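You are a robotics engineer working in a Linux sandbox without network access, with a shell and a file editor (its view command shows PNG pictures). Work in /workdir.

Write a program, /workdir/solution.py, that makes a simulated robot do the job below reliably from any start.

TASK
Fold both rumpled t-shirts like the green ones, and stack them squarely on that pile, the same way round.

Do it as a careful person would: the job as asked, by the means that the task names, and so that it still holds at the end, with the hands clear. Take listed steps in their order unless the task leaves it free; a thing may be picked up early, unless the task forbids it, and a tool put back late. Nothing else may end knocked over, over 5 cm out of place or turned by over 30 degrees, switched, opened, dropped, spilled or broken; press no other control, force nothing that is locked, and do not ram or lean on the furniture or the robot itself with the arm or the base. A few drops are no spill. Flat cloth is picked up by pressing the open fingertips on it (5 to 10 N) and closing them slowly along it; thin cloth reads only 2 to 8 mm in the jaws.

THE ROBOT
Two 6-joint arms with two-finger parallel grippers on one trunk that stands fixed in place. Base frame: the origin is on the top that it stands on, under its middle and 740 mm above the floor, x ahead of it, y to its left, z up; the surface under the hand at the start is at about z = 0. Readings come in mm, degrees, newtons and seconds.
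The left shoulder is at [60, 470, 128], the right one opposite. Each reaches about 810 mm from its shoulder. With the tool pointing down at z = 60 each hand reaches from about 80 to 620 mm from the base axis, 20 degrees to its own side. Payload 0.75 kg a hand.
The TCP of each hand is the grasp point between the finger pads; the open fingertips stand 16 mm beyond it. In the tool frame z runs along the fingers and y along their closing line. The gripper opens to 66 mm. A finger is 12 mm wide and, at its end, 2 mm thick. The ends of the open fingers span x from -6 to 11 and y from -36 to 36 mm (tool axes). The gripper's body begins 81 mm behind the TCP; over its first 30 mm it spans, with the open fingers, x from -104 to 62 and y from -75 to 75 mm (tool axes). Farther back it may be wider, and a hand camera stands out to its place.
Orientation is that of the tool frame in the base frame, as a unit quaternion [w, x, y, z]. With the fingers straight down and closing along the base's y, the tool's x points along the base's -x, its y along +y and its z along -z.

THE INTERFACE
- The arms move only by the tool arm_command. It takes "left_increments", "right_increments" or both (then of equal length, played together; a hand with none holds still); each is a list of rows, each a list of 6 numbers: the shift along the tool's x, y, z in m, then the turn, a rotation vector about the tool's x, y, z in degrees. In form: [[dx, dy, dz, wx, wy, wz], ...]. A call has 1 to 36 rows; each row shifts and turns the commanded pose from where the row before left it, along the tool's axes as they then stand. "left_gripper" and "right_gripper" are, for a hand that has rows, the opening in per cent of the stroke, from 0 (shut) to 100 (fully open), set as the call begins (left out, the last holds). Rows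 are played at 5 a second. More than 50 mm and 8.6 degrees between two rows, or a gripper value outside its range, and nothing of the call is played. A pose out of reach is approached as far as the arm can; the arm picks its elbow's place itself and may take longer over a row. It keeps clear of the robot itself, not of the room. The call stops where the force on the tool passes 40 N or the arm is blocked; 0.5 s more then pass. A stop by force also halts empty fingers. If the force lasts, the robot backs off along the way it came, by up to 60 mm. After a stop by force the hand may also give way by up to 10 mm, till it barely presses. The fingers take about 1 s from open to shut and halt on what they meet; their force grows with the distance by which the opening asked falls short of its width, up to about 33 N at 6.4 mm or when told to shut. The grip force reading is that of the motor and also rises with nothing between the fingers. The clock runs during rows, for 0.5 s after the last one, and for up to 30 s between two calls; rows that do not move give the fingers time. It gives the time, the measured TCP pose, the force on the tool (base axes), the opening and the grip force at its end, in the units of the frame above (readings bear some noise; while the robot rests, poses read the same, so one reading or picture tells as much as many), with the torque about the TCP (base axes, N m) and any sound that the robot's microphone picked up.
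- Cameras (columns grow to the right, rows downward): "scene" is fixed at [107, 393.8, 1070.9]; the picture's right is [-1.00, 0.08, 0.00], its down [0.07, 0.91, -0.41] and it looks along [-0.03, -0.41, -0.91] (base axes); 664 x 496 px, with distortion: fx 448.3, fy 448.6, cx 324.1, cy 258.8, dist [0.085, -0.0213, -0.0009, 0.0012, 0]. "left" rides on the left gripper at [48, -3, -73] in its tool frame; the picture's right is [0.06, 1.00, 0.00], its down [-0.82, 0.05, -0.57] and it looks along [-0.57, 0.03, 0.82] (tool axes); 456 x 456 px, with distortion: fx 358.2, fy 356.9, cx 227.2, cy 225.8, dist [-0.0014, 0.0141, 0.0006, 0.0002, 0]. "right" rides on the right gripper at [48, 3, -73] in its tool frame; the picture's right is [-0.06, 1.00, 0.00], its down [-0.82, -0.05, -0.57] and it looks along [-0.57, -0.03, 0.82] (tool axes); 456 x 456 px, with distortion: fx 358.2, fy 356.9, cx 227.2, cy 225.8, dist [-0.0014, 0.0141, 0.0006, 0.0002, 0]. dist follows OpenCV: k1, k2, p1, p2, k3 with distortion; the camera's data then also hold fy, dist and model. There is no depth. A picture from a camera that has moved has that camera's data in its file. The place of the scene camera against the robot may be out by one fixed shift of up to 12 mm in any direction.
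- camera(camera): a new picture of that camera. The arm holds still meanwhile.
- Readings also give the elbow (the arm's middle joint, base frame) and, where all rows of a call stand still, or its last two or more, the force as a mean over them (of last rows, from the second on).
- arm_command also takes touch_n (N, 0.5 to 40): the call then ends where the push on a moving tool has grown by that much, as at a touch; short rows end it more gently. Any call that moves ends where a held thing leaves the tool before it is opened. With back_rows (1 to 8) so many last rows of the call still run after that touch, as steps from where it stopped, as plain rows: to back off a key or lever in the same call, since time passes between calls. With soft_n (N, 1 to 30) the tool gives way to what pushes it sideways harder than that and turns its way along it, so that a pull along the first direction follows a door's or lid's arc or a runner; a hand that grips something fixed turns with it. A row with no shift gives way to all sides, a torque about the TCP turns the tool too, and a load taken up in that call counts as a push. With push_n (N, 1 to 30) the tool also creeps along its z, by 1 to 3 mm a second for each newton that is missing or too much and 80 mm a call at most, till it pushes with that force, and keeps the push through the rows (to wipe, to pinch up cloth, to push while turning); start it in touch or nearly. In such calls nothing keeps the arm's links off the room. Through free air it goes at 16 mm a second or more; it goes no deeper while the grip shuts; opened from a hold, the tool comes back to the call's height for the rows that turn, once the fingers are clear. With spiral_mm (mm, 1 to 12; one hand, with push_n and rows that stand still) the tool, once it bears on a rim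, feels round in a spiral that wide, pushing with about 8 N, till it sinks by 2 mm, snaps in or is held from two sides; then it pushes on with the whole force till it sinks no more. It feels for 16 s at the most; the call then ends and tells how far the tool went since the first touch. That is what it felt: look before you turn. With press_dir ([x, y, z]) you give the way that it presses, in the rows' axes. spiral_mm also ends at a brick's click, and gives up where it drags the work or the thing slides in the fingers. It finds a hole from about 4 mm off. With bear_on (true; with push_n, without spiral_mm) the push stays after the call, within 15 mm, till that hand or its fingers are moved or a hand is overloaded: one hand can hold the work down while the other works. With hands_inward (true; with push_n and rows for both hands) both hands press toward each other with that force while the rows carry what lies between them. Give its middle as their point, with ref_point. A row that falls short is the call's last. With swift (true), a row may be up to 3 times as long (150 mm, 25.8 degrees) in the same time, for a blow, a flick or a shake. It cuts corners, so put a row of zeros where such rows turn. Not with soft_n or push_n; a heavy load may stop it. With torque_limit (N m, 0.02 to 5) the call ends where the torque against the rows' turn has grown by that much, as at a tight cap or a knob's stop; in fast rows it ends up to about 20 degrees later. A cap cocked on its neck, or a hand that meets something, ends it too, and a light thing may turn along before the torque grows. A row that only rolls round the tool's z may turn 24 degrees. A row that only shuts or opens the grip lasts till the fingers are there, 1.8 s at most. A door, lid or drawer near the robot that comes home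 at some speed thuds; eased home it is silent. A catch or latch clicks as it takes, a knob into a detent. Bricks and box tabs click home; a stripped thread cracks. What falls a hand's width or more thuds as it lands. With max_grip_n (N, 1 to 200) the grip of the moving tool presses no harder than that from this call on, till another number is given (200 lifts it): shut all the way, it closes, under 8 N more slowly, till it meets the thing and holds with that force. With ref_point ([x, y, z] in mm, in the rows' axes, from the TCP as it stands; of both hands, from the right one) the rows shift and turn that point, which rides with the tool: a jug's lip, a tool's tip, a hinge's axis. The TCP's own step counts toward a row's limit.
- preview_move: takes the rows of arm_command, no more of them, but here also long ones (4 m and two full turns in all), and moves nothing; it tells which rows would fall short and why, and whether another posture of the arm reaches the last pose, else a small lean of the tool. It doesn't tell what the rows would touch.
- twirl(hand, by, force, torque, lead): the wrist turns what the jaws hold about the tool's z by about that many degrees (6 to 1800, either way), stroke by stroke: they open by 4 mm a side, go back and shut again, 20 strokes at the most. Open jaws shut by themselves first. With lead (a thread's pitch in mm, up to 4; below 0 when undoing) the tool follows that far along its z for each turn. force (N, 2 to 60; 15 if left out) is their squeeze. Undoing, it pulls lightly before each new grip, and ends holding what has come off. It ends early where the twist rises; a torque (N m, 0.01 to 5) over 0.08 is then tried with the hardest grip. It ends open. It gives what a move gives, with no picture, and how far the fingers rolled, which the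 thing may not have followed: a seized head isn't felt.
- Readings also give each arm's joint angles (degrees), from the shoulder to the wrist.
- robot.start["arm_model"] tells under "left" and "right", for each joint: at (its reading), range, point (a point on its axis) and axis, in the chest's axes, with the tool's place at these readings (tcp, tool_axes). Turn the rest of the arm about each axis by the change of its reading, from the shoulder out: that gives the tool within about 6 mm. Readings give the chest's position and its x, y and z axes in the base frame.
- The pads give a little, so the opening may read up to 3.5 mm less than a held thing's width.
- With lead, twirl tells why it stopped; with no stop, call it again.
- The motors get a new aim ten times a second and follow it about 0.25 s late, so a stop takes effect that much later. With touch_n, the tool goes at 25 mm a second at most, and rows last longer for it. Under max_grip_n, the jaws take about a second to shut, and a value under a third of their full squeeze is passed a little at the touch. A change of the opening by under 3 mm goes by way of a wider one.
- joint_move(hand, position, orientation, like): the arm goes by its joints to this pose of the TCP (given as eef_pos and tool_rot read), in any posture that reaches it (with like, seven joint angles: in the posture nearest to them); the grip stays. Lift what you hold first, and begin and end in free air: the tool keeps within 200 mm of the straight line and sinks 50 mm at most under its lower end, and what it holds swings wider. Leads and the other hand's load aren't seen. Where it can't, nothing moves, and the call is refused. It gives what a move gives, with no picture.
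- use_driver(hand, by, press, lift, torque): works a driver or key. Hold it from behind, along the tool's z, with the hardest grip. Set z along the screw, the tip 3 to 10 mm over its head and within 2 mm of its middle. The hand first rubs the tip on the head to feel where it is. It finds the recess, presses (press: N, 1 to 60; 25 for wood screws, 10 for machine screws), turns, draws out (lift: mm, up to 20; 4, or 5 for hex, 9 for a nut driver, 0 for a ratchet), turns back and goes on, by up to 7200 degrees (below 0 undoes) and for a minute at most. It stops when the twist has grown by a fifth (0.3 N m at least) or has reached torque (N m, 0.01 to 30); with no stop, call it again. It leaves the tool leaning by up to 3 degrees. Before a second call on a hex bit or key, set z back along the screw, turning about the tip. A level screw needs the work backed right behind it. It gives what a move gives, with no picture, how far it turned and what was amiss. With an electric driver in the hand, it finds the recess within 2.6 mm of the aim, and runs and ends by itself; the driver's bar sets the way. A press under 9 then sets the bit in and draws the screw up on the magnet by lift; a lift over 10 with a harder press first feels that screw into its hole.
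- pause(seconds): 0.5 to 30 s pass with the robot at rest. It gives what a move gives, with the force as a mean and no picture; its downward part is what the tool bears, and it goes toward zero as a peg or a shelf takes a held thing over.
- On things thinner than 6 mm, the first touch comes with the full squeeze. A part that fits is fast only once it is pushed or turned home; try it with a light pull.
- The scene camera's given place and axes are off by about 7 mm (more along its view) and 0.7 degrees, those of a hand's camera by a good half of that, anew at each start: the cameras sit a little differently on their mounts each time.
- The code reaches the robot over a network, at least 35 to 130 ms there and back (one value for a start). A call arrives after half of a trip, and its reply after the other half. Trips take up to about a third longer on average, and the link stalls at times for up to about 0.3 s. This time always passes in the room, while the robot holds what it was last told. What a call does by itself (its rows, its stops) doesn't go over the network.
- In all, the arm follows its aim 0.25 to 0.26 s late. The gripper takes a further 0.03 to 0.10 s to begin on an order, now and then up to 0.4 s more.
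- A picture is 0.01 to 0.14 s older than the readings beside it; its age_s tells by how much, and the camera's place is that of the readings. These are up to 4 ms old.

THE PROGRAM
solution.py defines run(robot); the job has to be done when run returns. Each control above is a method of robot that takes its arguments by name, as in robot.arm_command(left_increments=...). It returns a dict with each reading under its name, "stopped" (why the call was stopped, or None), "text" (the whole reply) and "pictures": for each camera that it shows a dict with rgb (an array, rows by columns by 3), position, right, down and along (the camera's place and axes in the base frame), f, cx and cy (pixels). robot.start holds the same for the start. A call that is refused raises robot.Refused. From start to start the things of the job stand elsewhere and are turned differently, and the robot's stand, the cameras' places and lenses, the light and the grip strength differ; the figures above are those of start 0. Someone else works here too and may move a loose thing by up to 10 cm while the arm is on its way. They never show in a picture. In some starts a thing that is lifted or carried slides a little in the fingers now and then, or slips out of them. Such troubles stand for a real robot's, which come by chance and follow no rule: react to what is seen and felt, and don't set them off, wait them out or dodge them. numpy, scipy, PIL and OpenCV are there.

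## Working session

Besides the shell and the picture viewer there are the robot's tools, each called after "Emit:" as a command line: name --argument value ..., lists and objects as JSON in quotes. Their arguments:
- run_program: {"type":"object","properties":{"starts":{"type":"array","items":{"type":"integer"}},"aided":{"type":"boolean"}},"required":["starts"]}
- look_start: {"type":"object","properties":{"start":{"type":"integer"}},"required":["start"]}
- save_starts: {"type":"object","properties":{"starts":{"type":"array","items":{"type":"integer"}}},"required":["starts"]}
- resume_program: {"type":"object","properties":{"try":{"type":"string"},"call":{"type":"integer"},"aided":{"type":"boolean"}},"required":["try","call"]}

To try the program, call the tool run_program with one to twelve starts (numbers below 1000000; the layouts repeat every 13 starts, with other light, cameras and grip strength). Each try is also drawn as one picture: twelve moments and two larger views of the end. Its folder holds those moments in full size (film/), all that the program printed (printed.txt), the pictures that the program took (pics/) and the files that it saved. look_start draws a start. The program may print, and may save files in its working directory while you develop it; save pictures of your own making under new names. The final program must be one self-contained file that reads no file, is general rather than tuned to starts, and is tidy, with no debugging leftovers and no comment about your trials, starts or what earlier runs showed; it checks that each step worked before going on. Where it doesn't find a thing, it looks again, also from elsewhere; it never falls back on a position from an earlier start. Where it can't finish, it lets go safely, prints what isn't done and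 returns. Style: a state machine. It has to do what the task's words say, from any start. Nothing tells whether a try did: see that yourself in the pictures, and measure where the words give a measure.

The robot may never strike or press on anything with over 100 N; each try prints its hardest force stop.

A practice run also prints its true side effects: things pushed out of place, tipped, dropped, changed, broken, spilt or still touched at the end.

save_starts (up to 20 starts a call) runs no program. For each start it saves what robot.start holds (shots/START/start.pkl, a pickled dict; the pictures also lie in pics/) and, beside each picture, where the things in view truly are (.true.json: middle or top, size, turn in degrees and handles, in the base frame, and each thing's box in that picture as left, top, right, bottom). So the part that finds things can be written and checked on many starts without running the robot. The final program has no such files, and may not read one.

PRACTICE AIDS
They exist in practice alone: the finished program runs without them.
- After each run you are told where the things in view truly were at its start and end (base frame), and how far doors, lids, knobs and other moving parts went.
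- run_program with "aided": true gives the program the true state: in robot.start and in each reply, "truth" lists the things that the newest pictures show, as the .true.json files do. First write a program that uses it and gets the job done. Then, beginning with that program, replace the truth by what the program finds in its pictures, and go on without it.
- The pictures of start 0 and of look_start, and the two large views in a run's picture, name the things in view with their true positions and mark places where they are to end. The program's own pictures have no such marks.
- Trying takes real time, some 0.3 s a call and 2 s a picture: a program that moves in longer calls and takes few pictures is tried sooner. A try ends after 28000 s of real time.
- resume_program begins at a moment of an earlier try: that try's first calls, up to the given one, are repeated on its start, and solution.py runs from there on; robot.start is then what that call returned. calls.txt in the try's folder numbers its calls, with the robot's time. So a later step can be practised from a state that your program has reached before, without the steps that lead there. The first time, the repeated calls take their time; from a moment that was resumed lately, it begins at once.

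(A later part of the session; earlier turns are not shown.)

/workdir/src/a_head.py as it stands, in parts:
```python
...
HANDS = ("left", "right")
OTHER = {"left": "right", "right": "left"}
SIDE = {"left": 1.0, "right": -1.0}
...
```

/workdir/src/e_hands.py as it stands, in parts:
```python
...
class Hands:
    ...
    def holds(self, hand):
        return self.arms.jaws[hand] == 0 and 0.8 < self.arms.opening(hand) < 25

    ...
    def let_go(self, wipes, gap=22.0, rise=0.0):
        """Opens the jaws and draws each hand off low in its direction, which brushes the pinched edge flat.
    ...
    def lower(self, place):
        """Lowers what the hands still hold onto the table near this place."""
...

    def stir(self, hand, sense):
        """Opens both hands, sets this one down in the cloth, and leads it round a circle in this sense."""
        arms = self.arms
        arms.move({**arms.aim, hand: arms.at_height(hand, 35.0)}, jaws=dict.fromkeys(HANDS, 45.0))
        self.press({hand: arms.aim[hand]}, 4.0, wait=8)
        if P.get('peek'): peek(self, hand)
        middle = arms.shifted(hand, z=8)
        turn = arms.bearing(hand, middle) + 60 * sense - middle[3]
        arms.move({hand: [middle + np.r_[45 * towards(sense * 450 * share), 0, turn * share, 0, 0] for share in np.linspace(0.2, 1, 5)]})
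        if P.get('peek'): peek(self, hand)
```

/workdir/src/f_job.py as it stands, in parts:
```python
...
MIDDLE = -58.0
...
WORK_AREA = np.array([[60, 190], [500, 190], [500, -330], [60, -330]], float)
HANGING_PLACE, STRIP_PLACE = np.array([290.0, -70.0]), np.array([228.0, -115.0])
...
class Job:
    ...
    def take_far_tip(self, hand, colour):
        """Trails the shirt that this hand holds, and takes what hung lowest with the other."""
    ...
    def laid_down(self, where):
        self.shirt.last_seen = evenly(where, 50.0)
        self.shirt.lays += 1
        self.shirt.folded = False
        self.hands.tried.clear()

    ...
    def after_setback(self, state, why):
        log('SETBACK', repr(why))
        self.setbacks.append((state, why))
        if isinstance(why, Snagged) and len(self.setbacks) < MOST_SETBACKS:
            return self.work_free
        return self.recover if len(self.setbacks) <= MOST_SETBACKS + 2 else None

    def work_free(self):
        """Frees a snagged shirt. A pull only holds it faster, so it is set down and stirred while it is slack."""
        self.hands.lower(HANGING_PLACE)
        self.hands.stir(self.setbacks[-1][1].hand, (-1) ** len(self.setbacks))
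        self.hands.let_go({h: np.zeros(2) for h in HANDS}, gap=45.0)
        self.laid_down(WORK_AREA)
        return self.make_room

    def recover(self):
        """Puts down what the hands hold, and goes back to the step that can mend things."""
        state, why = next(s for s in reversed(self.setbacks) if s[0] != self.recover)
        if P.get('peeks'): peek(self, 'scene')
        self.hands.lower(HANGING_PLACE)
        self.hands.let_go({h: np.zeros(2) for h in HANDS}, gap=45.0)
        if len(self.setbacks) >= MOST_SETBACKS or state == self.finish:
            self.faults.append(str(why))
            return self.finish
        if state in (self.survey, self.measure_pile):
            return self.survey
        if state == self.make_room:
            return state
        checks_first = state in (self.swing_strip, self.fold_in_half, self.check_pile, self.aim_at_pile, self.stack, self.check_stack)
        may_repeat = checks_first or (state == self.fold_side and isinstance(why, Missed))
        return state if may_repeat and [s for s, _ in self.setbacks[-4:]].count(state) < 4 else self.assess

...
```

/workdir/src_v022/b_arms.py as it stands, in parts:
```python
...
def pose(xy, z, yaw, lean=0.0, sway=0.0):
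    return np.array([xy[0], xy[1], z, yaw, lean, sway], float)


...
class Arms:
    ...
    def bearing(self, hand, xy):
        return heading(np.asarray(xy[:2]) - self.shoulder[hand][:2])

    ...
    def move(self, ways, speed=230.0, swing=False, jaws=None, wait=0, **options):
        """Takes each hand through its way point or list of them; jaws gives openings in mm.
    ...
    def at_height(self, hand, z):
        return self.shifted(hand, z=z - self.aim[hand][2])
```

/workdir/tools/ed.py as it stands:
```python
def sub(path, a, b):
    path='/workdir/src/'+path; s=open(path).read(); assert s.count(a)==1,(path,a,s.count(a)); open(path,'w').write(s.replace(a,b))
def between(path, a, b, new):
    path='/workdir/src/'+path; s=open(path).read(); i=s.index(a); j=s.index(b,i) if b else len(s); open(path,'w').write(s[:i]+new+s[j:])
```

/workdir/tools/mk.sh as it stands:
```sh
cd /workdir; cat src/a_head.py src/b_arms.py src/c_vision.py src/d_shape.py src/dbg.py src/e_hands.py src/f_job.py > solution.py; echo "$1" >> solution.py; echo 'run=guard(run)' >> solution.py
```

View /workdir/pics/m1.png

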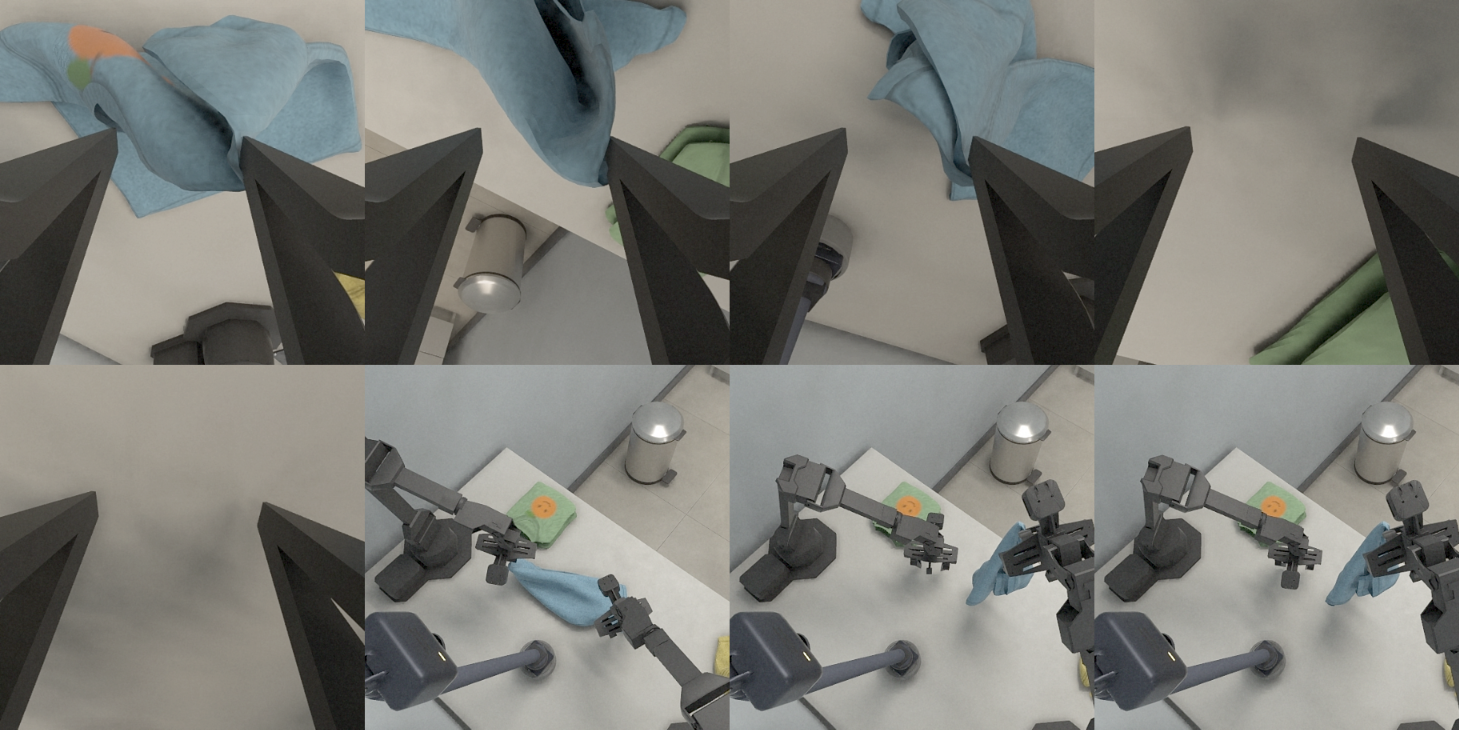

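```bash
cd /workdir; python3 - <<'E'
exec(open('tools/ed.py').read())
between('f_job.py','    def work_free(self):','    def recover(self):','''    def lift_free(self):
        """Frees a snagged shirt: that hand waits open near the table while the other lifts the cloth up off its finger."""
        arms, hands = self.arms, self.hands
        snags = [why.hand for _, why in self.setbacks if isinstance(why, Snagged)]
        hand, other = snags[-1], OTHER[snags[-1]]
        hands.lower(HANGING_PLACE)
        if hands.holds(other):
            hands.let_go({other: np.zeros(2)}, gap=45.0)
        self.take_far_tip(hand, hands.colour)
        low, high = np.array([250.0, MIDDLE + SIDE[hand] * 110]), np.array([290.0, MIDDLE + SIDE[other] * 110])
        yaw = arms.bearing(other, high)
        arms.move({hand: pose(low, 25.0, arms.bearing(hand, low) - 90 * (-1) ** len(snags)), other: pose(high, 200.0, yaw, 30.0)},
                  jaws={hand: 60.0, other: 0.0})
        arms.move({other: arms.at_height(other, 480.0)}, speed=100)
        arms.move({other: pose(high + (0, SIDE[other] * 40), 50.0, yaw)})
        hands.let_go({h: np.zeros(2) for h in HANDS}, gap=60.0)
        self.laid_down(WORK_AREA)
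        return self.make_room

''')
sub('f_job.py','self.work_free','self.lift_free')
between('e_hands.py','\n    def stir(self',None,'')
E
tail -8 src/e_hands.py; echo; grep -h "gripper=0" runs/0[12]*/log.txt | grep -o " o=[01]\.[0-9]" | sort | uniq -c | tr '\n' ' '; echo; cat /tmp/r4.py; python3 /tmp/r4.py | tail -60
```

```text
        holding = [h for h in HANDS if self.holds(h)]
        if any(arms.tips(h)[2] > 50 for h in holding):
            self.park([place], [h for h in HANDS if h not in holding])
            step = place - np.mean([arms.aim[h][:2] for h in holding], axis=0)
            step -= np.clip(step, -60, 60)
            rise = max(0.0, 320 - arms.aim[holding[0]][2]) if norm(step) > 120 else 0.0
            arms.move({h: [arms.shifted(h, 0.1 * step, 0.7 * rise), arms.shifted(h, step, rise),
                           arms.shifted(h, step, 50 - arms.aim[h][2]) * [1, 1, 1, 1, 0.4, 0]] for h in holding})

     59  o=0.0       1  o=0.4       1  o=0.8       2  o=0.9       2  o=1.0       3  o=1.1       5  o=1.2       2  o=1.3       3  o=1.4       8  o=1.5      10  o=1.6      10  o=1.7      21  o=1.8      29  o=1.9 
import glob,re,sys
rows=[]
for d in sorted(glob.glob('/workdir/runs/02[12]_*')):
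    op=None;last=None
    for l in open(d+'/log.txt'):
        if 'open?' in l: op=l
        if '] strip' in l: strip=l
        if 'flaw?' in l: fl=l.split('flaw?')[1].strip()
        if '] packet' in l:
            m=re.search(r'open\? (\S+).*collar (\S+) widths (\[.*?\]) lengths (\[.*?\]) sleeves (\[.*?\])',op)
            e=eval(re.search(r'\[\[.*\]\]',strip)[0]);w=[round(a-b) for a,b in zip(*e)]
            last=[float(m[1]),d[-2:],round(float(m[2])),round(min(eval(m[3]))),[round(x) for x in eval(m[4])],[round(x) for x in eval(m[5])],w,fl,l.strip()[-10:]];rows.append(last)
        if '] stacked' in l: last+=[fl,l.strip()[-12:]]
for r in sorted(rows): print(*r)
0.86 95 23 276 [355, 352] [45, 21] [170, 167, 162, 162, 165] [[-11.8, 3.9]] 0.92  0.97 None [[-11.5, -2.5]] 0.94 98 [[]] None
0.87 81 33 282 [368, 374] [27, 26] [167, 176, 170, 165, 161] [[-13.3, 10.3]] 0.74  0.98 None [[-10.0, 5.7]] 0.92 98 [[]] None
0.87 85 21 280 [364, 362] [59, 46] [150, 170, 181, 177, 177] [[-6.4, 17.5]] 0.73  0.96 None [[-4.8, 36.4]] 0.9 e green ones
0.88 91 25 280 [360, 366] [81, 33] [164, 168, 173, 178, 189] [[-0.7, 10.9]] 0.89  0.97 None [[2.7, 28.7]] 0.93 e green ones
0.89 91 23 278 [363, 359] [55, 43] [160, 166, 167, 169, 178] [[-13.5, 1.9]] 0.74  0.97 None [[-15.2, 6.6]] 0.72 s not smooth
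0.89 94 28 284 [368, 366] [58, 48] [162, 161, 162, 159, 158] [[-15.1, -6.8]] 0.89  0.98 None [[-17.3, -2.7]] 0.98 96 [[]] None
0.9 84 29 277 [361, 360] [78, 53] [162, 166, 166, 168, 172] [[-10.8, -4.8]] 0.64 not smooth
0.9 84 35 279 [370, 368] [65, 83] [169, 178, 176, 173, 169] [[-13.6, 11.6]] 0.94  0.98 None [[-7.8, 22.8]] 0.89 97 [[]] None
0.9 86 30 278 [380, 376] [63, 49] [165, 167, 170, 168, 170] [[-4.6, 5.4]] 0.83  0.97 None [[-16.6, 25.9]] 0.88 e green ones
0.91 78 40 281 [355, 373] [46, 74] [186, 182, 178, 169, 164] [[-9.0, 18.6]] 0.84  0.99 None [[-9.0, 18.6]] 0.84  on the pile
0.91 87 37 282 [369, 378] [62, 71] [174, 183, 187, 185, 185] [[-17.3, 21.0]] 0.96  0.98 None [[-17.3, 21.0]] 0.96  on the pile
0.91 89 36 288 [381, 370] [31, 65] [172, 169, 168, 165, 170] [[-11.0, 3.6]] 0.95  0.99 None [[-4.1, 10.1]] 0.94 98 [[]] None
0.91 89 37 283 [376, 381] [52, 66] [163, 170, 170, 170, 169] [[-13.4, 9.0]] 0.9  0.98 None [[-8.6, 11.3]] 0.99 98 [[]] None
0.91 90 31 278 [377, 379] [47, 44] [168, 166, 161, 153, 149] [[-2.0, 3.0]] 0.88  0.98 None [[-10.0, 8.4]] 0.87 97 [[]] None
0.91 93 29 278 [365, 373] [56, 46] [159, 167, 168, 161, 156] [[-15.3, -7.4]] 0.73  0.97 None [[-7.1, -0.2]] 0.84 95 [[]] None
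0.91 93 38 278 [386, 384] [51, 48] [167, 173, 177, 175, 168] [[-12.3, 13.9]] 0.85  0.97 None [[-8.4, 18.9]] 0.93 96 [[]] None
0.91 94 37 281 [380, 377] [61, 45] [165, 167, 167, 167, 164] [[-7.9, 2.4]] 0.87  0.98 None [[-4.4, 17.1]] 0.95 97 [[]] None
0.92 72 35 282 [379, 384] [61, 61] [172, 180, 178, 179, 182] [[-4.7, 37.3]] 0.91 green ones [[-4.7, 37.3]] 0.91  on the pile
0.92 83 40 280 [386, 384] [35, 62] [158, 159, 157, 154, 158] [[-4.8, -4.9]] 0.75  0.99 None [[-9.0, 3.8]] 0.86 97 [[]] None
0.92 90 38 280 [379, 382] [47, 58] [159, 163, 166, 167, 166] [[-0.5, 0.7]] 0.95  0.98 None [[-0.5, 0.7]] 0.95  on the pile
0.92 92 37 276 [377, 376] [75, 80] [160, 159, 156, 164, 167] [[-11.6, -3.8]] 0.91  0.98 None [[-4.6, -1.2]] 0.94 98 [[]] None
0.93 73 28 288 [378, 365] [52, 61] [159, 163, 163, 163, 168] [[-8.2, -3.6]] 0.58 not smooth [[-13.6, -1.0]] 0.66 s not smooth
0.93 76 41 279 [378, 386] [73, 60] [160, 167, 176, 178, 172] [[-11.9, 8.7]] 0.8  0.97 None [[-10.0, 16.4]] 0.88 98 [[]] None
0.93 92 40 277 [379, 374] [81, 79] [158, 161, 160, 164, 166] [[-9.5, -7.1]] 0.93  0.99 None [[-6.1, 6.0]] 0.94 98 [[]] None
0.93 95 39 271 [373, 384] [80, 44] [164, 169, 171, 171, 177] [[-9.9, 4.4]] 0.93  0.98 None [[-1.8, 6.0]] 0.93 97 [[]] None
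0.94 82 38 283 [386, 385] [86, 40] [168, 173, 170, 171, 170] [[-10.0, 6.7]] 0.92  0.99 None [[-12.6, 13.6]] 0.96 98 [[]] None
0.94 84 34 281 [380, 382] [82, 32] [166, 166, 169, 164, 168] [[-10.6, 1.2]] 0.85  0.99 None [[-7.0, 9.6]] 0.87 98 [[]] None
0.94 88 35 278 [379, 378] [63, 77] [166, 165, 165, 160, 163] [[-0.8, -3.0]] 0.95  0.98 None [[-0.5, 2.3]] 0.92 98 [[]] None
0.95 77 37 283 [386, 386] [60, 83] [175, 170, 170, 167, 164] [[-1.5, 7.2]] 0.9  0.99 None [[-6.5, 14.3]] 0.9 97 [[]] None
0.95 80 35 292 [386, 381] [78, 74] [171, 170, 172, 166, 165] [[-2.1, 2.3]] 0.91  0.99 None [[-10.5, 8.7]] 0.95 97 [[]] None
0.96 75 38 280 [385, 384] [78, 76] [168, 168, 163, 163, 164] [[-5.9, 3.0]] 0.97  0.99 None [[-11.1, 14.8]] 0.92 97 [[]] None
0.96 88 39 289 [386, 386] [51, 82] [169, 170, 168, 164, 162] [[-8.4, 2.6]] 0.93  0.98 None [[-8.6, 7.6]] 0.87 97 [[]] None
0.96 90 39 284 [385, 384] [78, 76] [154, 156, 156, 161, 164] [[-1.9, -6.3]] 0.81  0.99 None [[-24.4, -2.0]] 0.8 e green ones
```

```bash
cd /workdir; cat tools/mock.py tools/m3.py; cat tools/states.py
```

```text
import sys,os,pickle,runpy,json,glob,time,numpy as np,cv2
sys.path.insert(0,'/workdir/tools')
from geo import project
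from scipy.spatial.transform import Rotation as R
class Robot:
    class Refused(Exception): pass
    def __init__(s,st):
        s.start=pickle.load(open(f'/workdir/shots/{st}/start.pkl','rb'))
        s.start['truth']=json.load(open(f'/workdir/shots/{st}/pics/000_scene.true.json'))['things']
        s.s=dict(s.start);s.rel={};s.scene=s.start['pictures']['scene']
        for h in('left','right'):
            p,M=s.pose(h);c=s.start['pictures'][h]
            s.rel[h]={k:M.T@(c[k]-(p if k=='position' else 0)) for k in('position','right','down','along')}
    def load(s,f): s.scene=pickle.load(open(f,'rb'))['pictures']['scene']
    def draw(s,poly,colour=(75,120,150)):
        s.scene=dict(s.scene);im=s.scene['rgb'].copy()
        def px(q): q=np.array(q,float);return project(s.scene,np.c_[q,np.full(len(q),4)]).round().astype(np.int32)
        u,v=px([[100,-250]])[0];g=im[v,u].astype(float)
        cv2.fillPoly(im,[px([[30,190],[530,190],[530,-340],[30,-340]])],g.tolist());cv2.fillPoly(im,[px(poly)],(g*colour/160).tolist());s.scene['rgb']=im
    def ground(s,p): return 41 if 240<p[0]<460 and 195<p[1]<390 else 3
    def pose(s,h):
        q=s.s[h+'_tool_rot'];return np.array(s.s[h+'_eef_pos']),R.from_quat([*q[1:],q[0]]).as_matrix()
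    def arm_command(s,**k):
        json.dumps(k);s.s=dict(s.s);m=3 if k.get('swift') else 1
        ls={len(k[a]) for a in k if 'incr' in a};assert len(ls)==1 and 1<=max(ls)<=36
        s.s['stopped']=None
        for h in('left','right'):
            if h+'_increments' not in k: continue
            p,M=s.pose(h)
            for i,r in enumerate(k[h+'_increments']):
                assert np.linalg.norm(r[:3])<=.05*m and np.linalg.norm(r[3:])<=8.6*m
                p=p+M@r[:3]*1000;M=M@R.from_rotvec(r[3:],degrees=True).as_matrix()
                if 'touch_n' in k and i>=2: s.s['stopped']='the force on the tool changed by as much as was asked';break
            if 'push_n' in k:
                t=p+M@[2,0,16];p=p+M[:,2]*(s.ground(t)-t[2])/M[2,2]
            q=R.from_matrix(M).as_quat();s.s[h+'_eef_pos']=p.round(1).tolist();s.s[h+'_tool_rot']=[q[3],*q[:3]]
            if h+'_gripper' in k: s.s[h+'_opening']=max(3,k[h+'_gripper']*.66)
        s.s['clock']+=max(ls)*.2+.6
        return {**s.s,'pictures':{},'text':''}
    def pause(s,seconds):
        s.s['clock']+=seconds;return s.s
    def camera(s,camera):
        c=dict(s.scene)
        if camera!='scene':
            c=dict(s.start['pictures'][camera]);p,M=s.pose(camera)
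            for k,v in s.rel[camera].items(): c[k]=M@v+(p if k=='position' else 0)
            v,u=np.mgrid[:c['rgb'].shape[0],:c['rgb'].shape[1]]
            d=((u-c['cx'])/c['f'])[...,None]*c['right']+((v-c['cy'])/c['f'])[...,None]*c['down']+c['along']
            P=c['position']+d*((s.ground(p)-c['position'][2])/np.minimum(d[...,2],-.01))[...,None]
            uv=project(s.scene,P).astype(np.float32);c['rgb']=cv2.remap(s.scene['rgb'],uv[...,0],uv[...,1],cv2.INTER_LINEAR)
        return {'pictures':{camera:c},'truth':s.start['truth'],'text':'','stopped':None}
def setup(st,as_start=None):
    d=f'/tmp/mock_start{as_start or st}';os.system(f'rm -rf {d}');os.makedirs(d);os.chdir(d)
    G={};exec(compile(open('/workdir/solution.py').read(),'/workdir/solution.py','exec'),G);r=Robot(st);J=G['Job'](G['Spy'](r))
    A=J.arms;plan=A.plan
    def checked(ways,speed,swing):
        rows=plan(ways,speed,swing);n=len(next(iter(rows.values())))
        c=min(A.clearance({h:rows[h][i] if h in rows else A.sent[h] for h in G['HANDS']}) for i in range(n))
        st=max(A.strain(h,p,[p[4]])[0] for h in rows for p in rows[h]);tw=max(abs(p[3]-A.bearing(h,p)) for h in rows for p in rows[h])
        ro=max(A.forearm_roll(h,p)*(abs(p[5])>2) for h in rows for p in rows[h])
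        if c<8 or st>0 or tw>165 or ro>65: print('   WARN clear %.0f strain %.0f twist %.0f roll %.0f'%(c,st,tw,ro),{h:np.round(rows[h][-1]).tolist() for h in rows})
        return rows
    A.plan=checked
    def go(name):
        t=time.time();c=r.s['clock']
        try: nx=getattr(J,name)();nx=nx and nx.__name__
        except G['Setback'] as e: nx='SETBACK '+str(e)
        print(name,'->',nx,'sim %.0f cpu %.1f'%(r.s['clock']-c,time.time()-t))
    return G,r,J,go
import sys;sys.path.insert(0,'/workdir/tools')
from mock import *
G,r,J,go=setup(7,13)
fs=sorted(glob.glob('/workdir/runs/007_start7/rec/*scene.pkl'));r.load(fs[0])
for s in 'survey measure_pile next_shirt'.split(): go(s)
J.pile.block=G['Block'](G['filled']([np.array([[256,208],[444,208],[444,380],[256,380]])]),180);J.pile.offsets={h:np.zeros(2) for h in ("left","right")};J.pile.green_top=float(sys.argv[1]) if len(sys.argv)>1 else 36;J.flaw=lambda *a,**k:None;J.pile.layers=[(G["GREEN"],J.pile.block)];J.pile.follow=lambda *b:0
B=G['Frame']((222,-197),85)
for F in (G['Frame']((440,-47),182),G['Frame']((65,-55),0),B):
  for up in (0,1):
    r.load(fs[0]);r.draw(F.place(G['PATTERN']),(150,140,40));J.shirt.colour=J.waiting[0].colour;go('assess')
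    if up: J.sight.face_up=True
    go('spread');os.system('grep "] pinch " log.txt|tail -1')
F=B
r.load(fs[0]);r.draw(F.place(G['PATTERN']),(150,140,40));go('assess');go('fold_side')
r.load(fs[0]);r.draw(F.place(np.maximum(G['PATTERN'],[-9,-88])),(150,140,40));go('fold_side')
S=np.array([[0,90],[365,90],[385,50],[385,-50],[365,-90],[0,-90]])
r.load(fs[0]);r.draw(F.place(S),(150,140,40));go('swing_strip')
r.load(fs[0]);r.draw(J.shirt.frame.place(S-[190,0]),(150,140,40));go('fold_in_half')
r.load(fs[0]);r.draw(J.shirt.frame.place([[-150,88],[42,88],[42,-88],[-150,-88]]),(150,140,40));go("check_pile");go("aim_at_pile");go('stack')
J.shirt.colour=G['GREEN'];go('check_stack')
J.setbacks.append((J.stack,G['Setback']('x')));J.arms.move({'left':J.arms.aim['left']},jaws={'left':0});go('recover')
print(len(list(J.hands.hand_views())))
go('finish')
r.load(fs[0]);r.draw(F.place(S),(150,140,40));J.hands.colour=J.waiting[0].colour
for h in ('left','right'):
    J.setbacks.append((J.stack,G['Snagged'](h)));J.arms.move({h:J.arms.aim[h]},jaws={h:0});go('pull_free')
import sys,glob,re
for d in sorted(glob.glob(f'/workdir/runs/{sys.argv[1]}_*'),key=lambda d:int(d.split('start')[-1].split('_')[0])):
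    out=[];n=0
    for l in open(d+'/log.txt'):
        m=re.search(r'#(\d+) ',l)
        if m: n=int(m.group(1))
        if 'STATE' in l:
            s=l.split()[-1]
            if s not in('survey','measure_pile','next_shirt','assess'): out.append(f'{s}@{n}')
        if 'SETBACK' in l or 'CRASH' in l: out.append('!'+l[16:110].strip())
        if 'MOVED' in l: out.append('M?')
    print(d.split('_',1)[-1],l[:7],' '.join(out))
```

```bash
cd /workdir; grep -h "\] stacked\|\] edges" runs/022_*/log.txt | cut -c9-140 | paste - - ; sed -n '/^class Block/,$p' src/d_shape.py
```

```text
edges [[2.5, -2.8], [-4.7, 5.4]]	stacked [-4.6, 1.8] 1.54 [179.0, 177.8] 6.98 0.98 [[]] None
edges [[-0.9, -9.8], [-8.1, 12.8]]	stacked [-7.1, 2.1] -1.3 [174.9, 188.1] 8.36 0.97 [[]] None
edges [[-1.4, -14.5], [-3.9, 18.3]]	stacked [-7.3, 8.3] 5.76 [178.0, 193.0] 13.89 0.95 [[]] is not the size of the green ones
edges [[1.0, -4.8], [-8.0, 17.6]]	stacked [1.6, 5.2] -4.76 [173.9, 191.4] 6.46 0.95 [[]] is not the size of the green ones
edges [[10.0, -2.1], [-7.9, 31.7]]	stacked [0.7, 12.0] -0.68 [173.9, 197.9] 10.1 0.96 [[]] does not lie squarely on the pile
edges [[2.2, 4.1], [9.8, 10.4]]	stacked [4.1, 7.3] -4.9 [184.2, 174.6] 3.05 0.98 [[]] None
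edges [[2.4, -6.3], [-1.5, 4.7]]	stacked [3.2, -2.5] -5.87 [175.2, 179.3] 3.87 0.97 [[]] None
edges [[4.8, 4.3], [2.0, 18.1]]	stacked [2.6, 11.7] -3.54 [181.6, 182.9] 3.66 0.98 [[]] None
edges [[-2.6, -5.2], [-8.7, 6.0]]	stacked [-8.4, 2.5] 2.15 [178.8, 181.8] 5.42 0.98 [[]] None
edges [[5.9, -7.2], [-2.1, 2.0]]	stacked [-0.6, 0.1] -2.64 [172.5, 175.6] 4.55 0.97 [[]] None
edges [[5.9, -18.8], [-17.5, -18.4]]	stacked [-7.4, -16.0] 3.88 [162.1, 165.6] 4.32 0.97 [[]] is not the size of the green ones
edges [[3.1, -22.3], [-8.2, -6.9]]	stacked [-7.5, -12.5] 5.77 [169.3, 176.2] 5.35 0.97 [[]] does not lie squarely on the pile
edges [[9.1, 1.6], [-6.2, 9.2]]	stacked [-1.2, 4.9] 0.78 [169.8, 176.6] 6.91 0.96 [[]] is not smooth
edges [[-5.0, -13.2], [6.5, 14.5]]	stacked [-3.0, 1.9] 6.0 [184.5, 191.7] 11.97 0.94 [[]] is not the size of the green ones
edges [[5.6, -1.3], [-1.6, 4.6]]	stacked [0.7, 3.7] -2.2 [177.5, 173.4] 6.98 0.98 [[]] None
edges [[-4.1, -1.6], [-5.7, -3.7]]	stacked [-7.0, -2.3] 1.37 [179.8, 170.2] 3.45 0.98 [[]] None
edges [[8.3, 1.3], [2.4, 0.4]]	stacked [3.9, 1.9] -1.0 [178.2, 167.3] 7.23 0.95 [[]] None
edges [[5.6, -9.0], [0.7, 11.4]]	stacked [2.9, -0.2] -2.13 [180.4, 187.7] 4.87 0.96 [[]] None
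edges [[2.5, 1.1], [-4.4, 20.0]]	stacked [0.4, 10.7] -4.48 [182.2, 187.4] 4.98 0.97 [[]] None
edges [[5.6, 4.7], [-11.7, 1.9]]	stacked [-2.8, 0.9] -0.2 [174.6, 165.1] 7.69 0.96 [[]] None
edges [[-4.6, -0.5], [-16.0, -2.8]]	stacked [-10.6, -1.6] -0.11 [178.6, 171.0] 2.99 0.98 [[]] None
edges [[5.5, -9.3], [5.8, -3.0]]	stacked [0.4, -6.4] 2.07 [180.2, 167.0] 11.53 0.97 [[]] None
class Block:
    """The rectangle that a folded shirt fills, with its collar toward about the given heading.

    Bounds tells how far the cloth goes each way at the most; the collar itself does not count as sticking out.
    """

    def __init__(self, mask, angle):
        line = outline(mask)

        def beyond(values):
            return np.max(np.abs(Frame(values[:2], values[2]).local(line)) - values[3:] / 2, axis=1)

        angle += wrap(cv2.minAreaRect(line.astype(np.float32))[2] - angle, 90.0)
        start = np.r_[MAP_XY[mask].mean(axis=0), angle, np.ptp(turned(line, -angle), axis=0) - 10]
        values = optimize.least_squares(beyond, start, loss="soft_l1", f_scale=3).x
        self.frame = Frame(values[:2], values[2])
        self.size = values[3:] + CELL
        local = self.frame.local(line)
        self.bounds = np.array([local.min(axis=0), local.max(axis=0)])
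        self.sticks_out = float(beyond(values)[(local[:, 0] <= 0) | (np.abs(local[:, 1]) > NECK[1] + 25)].max(initial=0))
        self.full = area(mask & filled([self.corners()])) / np.prod(self.size)

    def corners(self):
        return self.frame.place(np.array([[1, 1], [-1, 1], [-1, -1], [1, -1]]) * self.size / 2)


def reach(points, axis, at, sign=1):
    """How far the points go along one axis, toward this sign, where they cross the given value on the other."""
    if not len(points):
        raise Setback("there is no cloth where it should be")
    off = np.abs(points[:, 1 - axis] - at)
    return sign * float(np.max(sign * points[off < off.min() + 4, axis]))


def roundness(points):
    """The width of a patch of points as a share of its length."""
    least, most = np.linalg.eigvalsh(np.cov(points.T))
    return np.sqrt(least / most)


class Pile:
    """The folded green shirts and what has been laid on them, as the hand next to them sees them from above.

    Block is the outline of the green ones in that view; offsets takes a place in it to each arm's readings.
    Layers holds the colour and outline of the green ones and of each shirt on them.
    """

    SHIRT_HEIGHT, PRESSED_HEIGHT = 25.0, 19.0

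    def __init__(self, hand, block, offset, green_top):
        self.hand, self.block, self.green_top = hand, block, green_top
        self.offsets = dict.fromkeys(HANDS, offset)
        self.layers = [(GREEN, block)]

    @property
    def top(self):
        return self.green_top + self.SHIRT_HEIGHT * (len(self.layers) - 1)

    @property
    def pressed_top(self):
        return self.green_top + self.PRESSED_HEIGHT * (len(self.layers) - 1)

    @property
    def top_colour(self):
        return self.layers[-1][0]

    def corners(self):
        return self.block.corners() + self.offsets[self.hand]

    def distance(self, points):
        local = self.block.frame.local(points[:, :2] - self.offsets[self.hand])
        beyond = np.c_[np.abs(local) - self.block.size / 2, points[:, 2] - self.top - 10]
        return np.linalg.norm(np.maximum(beyond, 0), axis=1)

    def is_as_left(self, top_block):
        return np.abs(top_block.corners() - self.layers[-1][1].corners()).max() < 11

    def is_covered(self, top_block, view):
        green = view.sight(GREEN, self.green_top - 12).cloth
        return area(green & ~morph(filled([top_block.corners()]), cv2.MORPH_DILATE, 26)) < 400

    def follow(self, top_block, view):
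        """Takes the whole pile to have moved as its top shirt has, if that has its old shape and still covers the green."""
        before, frame = self.layers[-1][1], self.block.frame
        if not self.is_as_left(top_block) and norm(top_block.size - before.size) < 15 and self.is_covered(top_block, view):
            self.layers[-1] = self.top_colour, top_block
            self.block.frame = Frame(top_block.frame.place(before.frame.local(frame.origin)),
                                     frame.angle + top_block.frame.angle - before.frame.angle)
```

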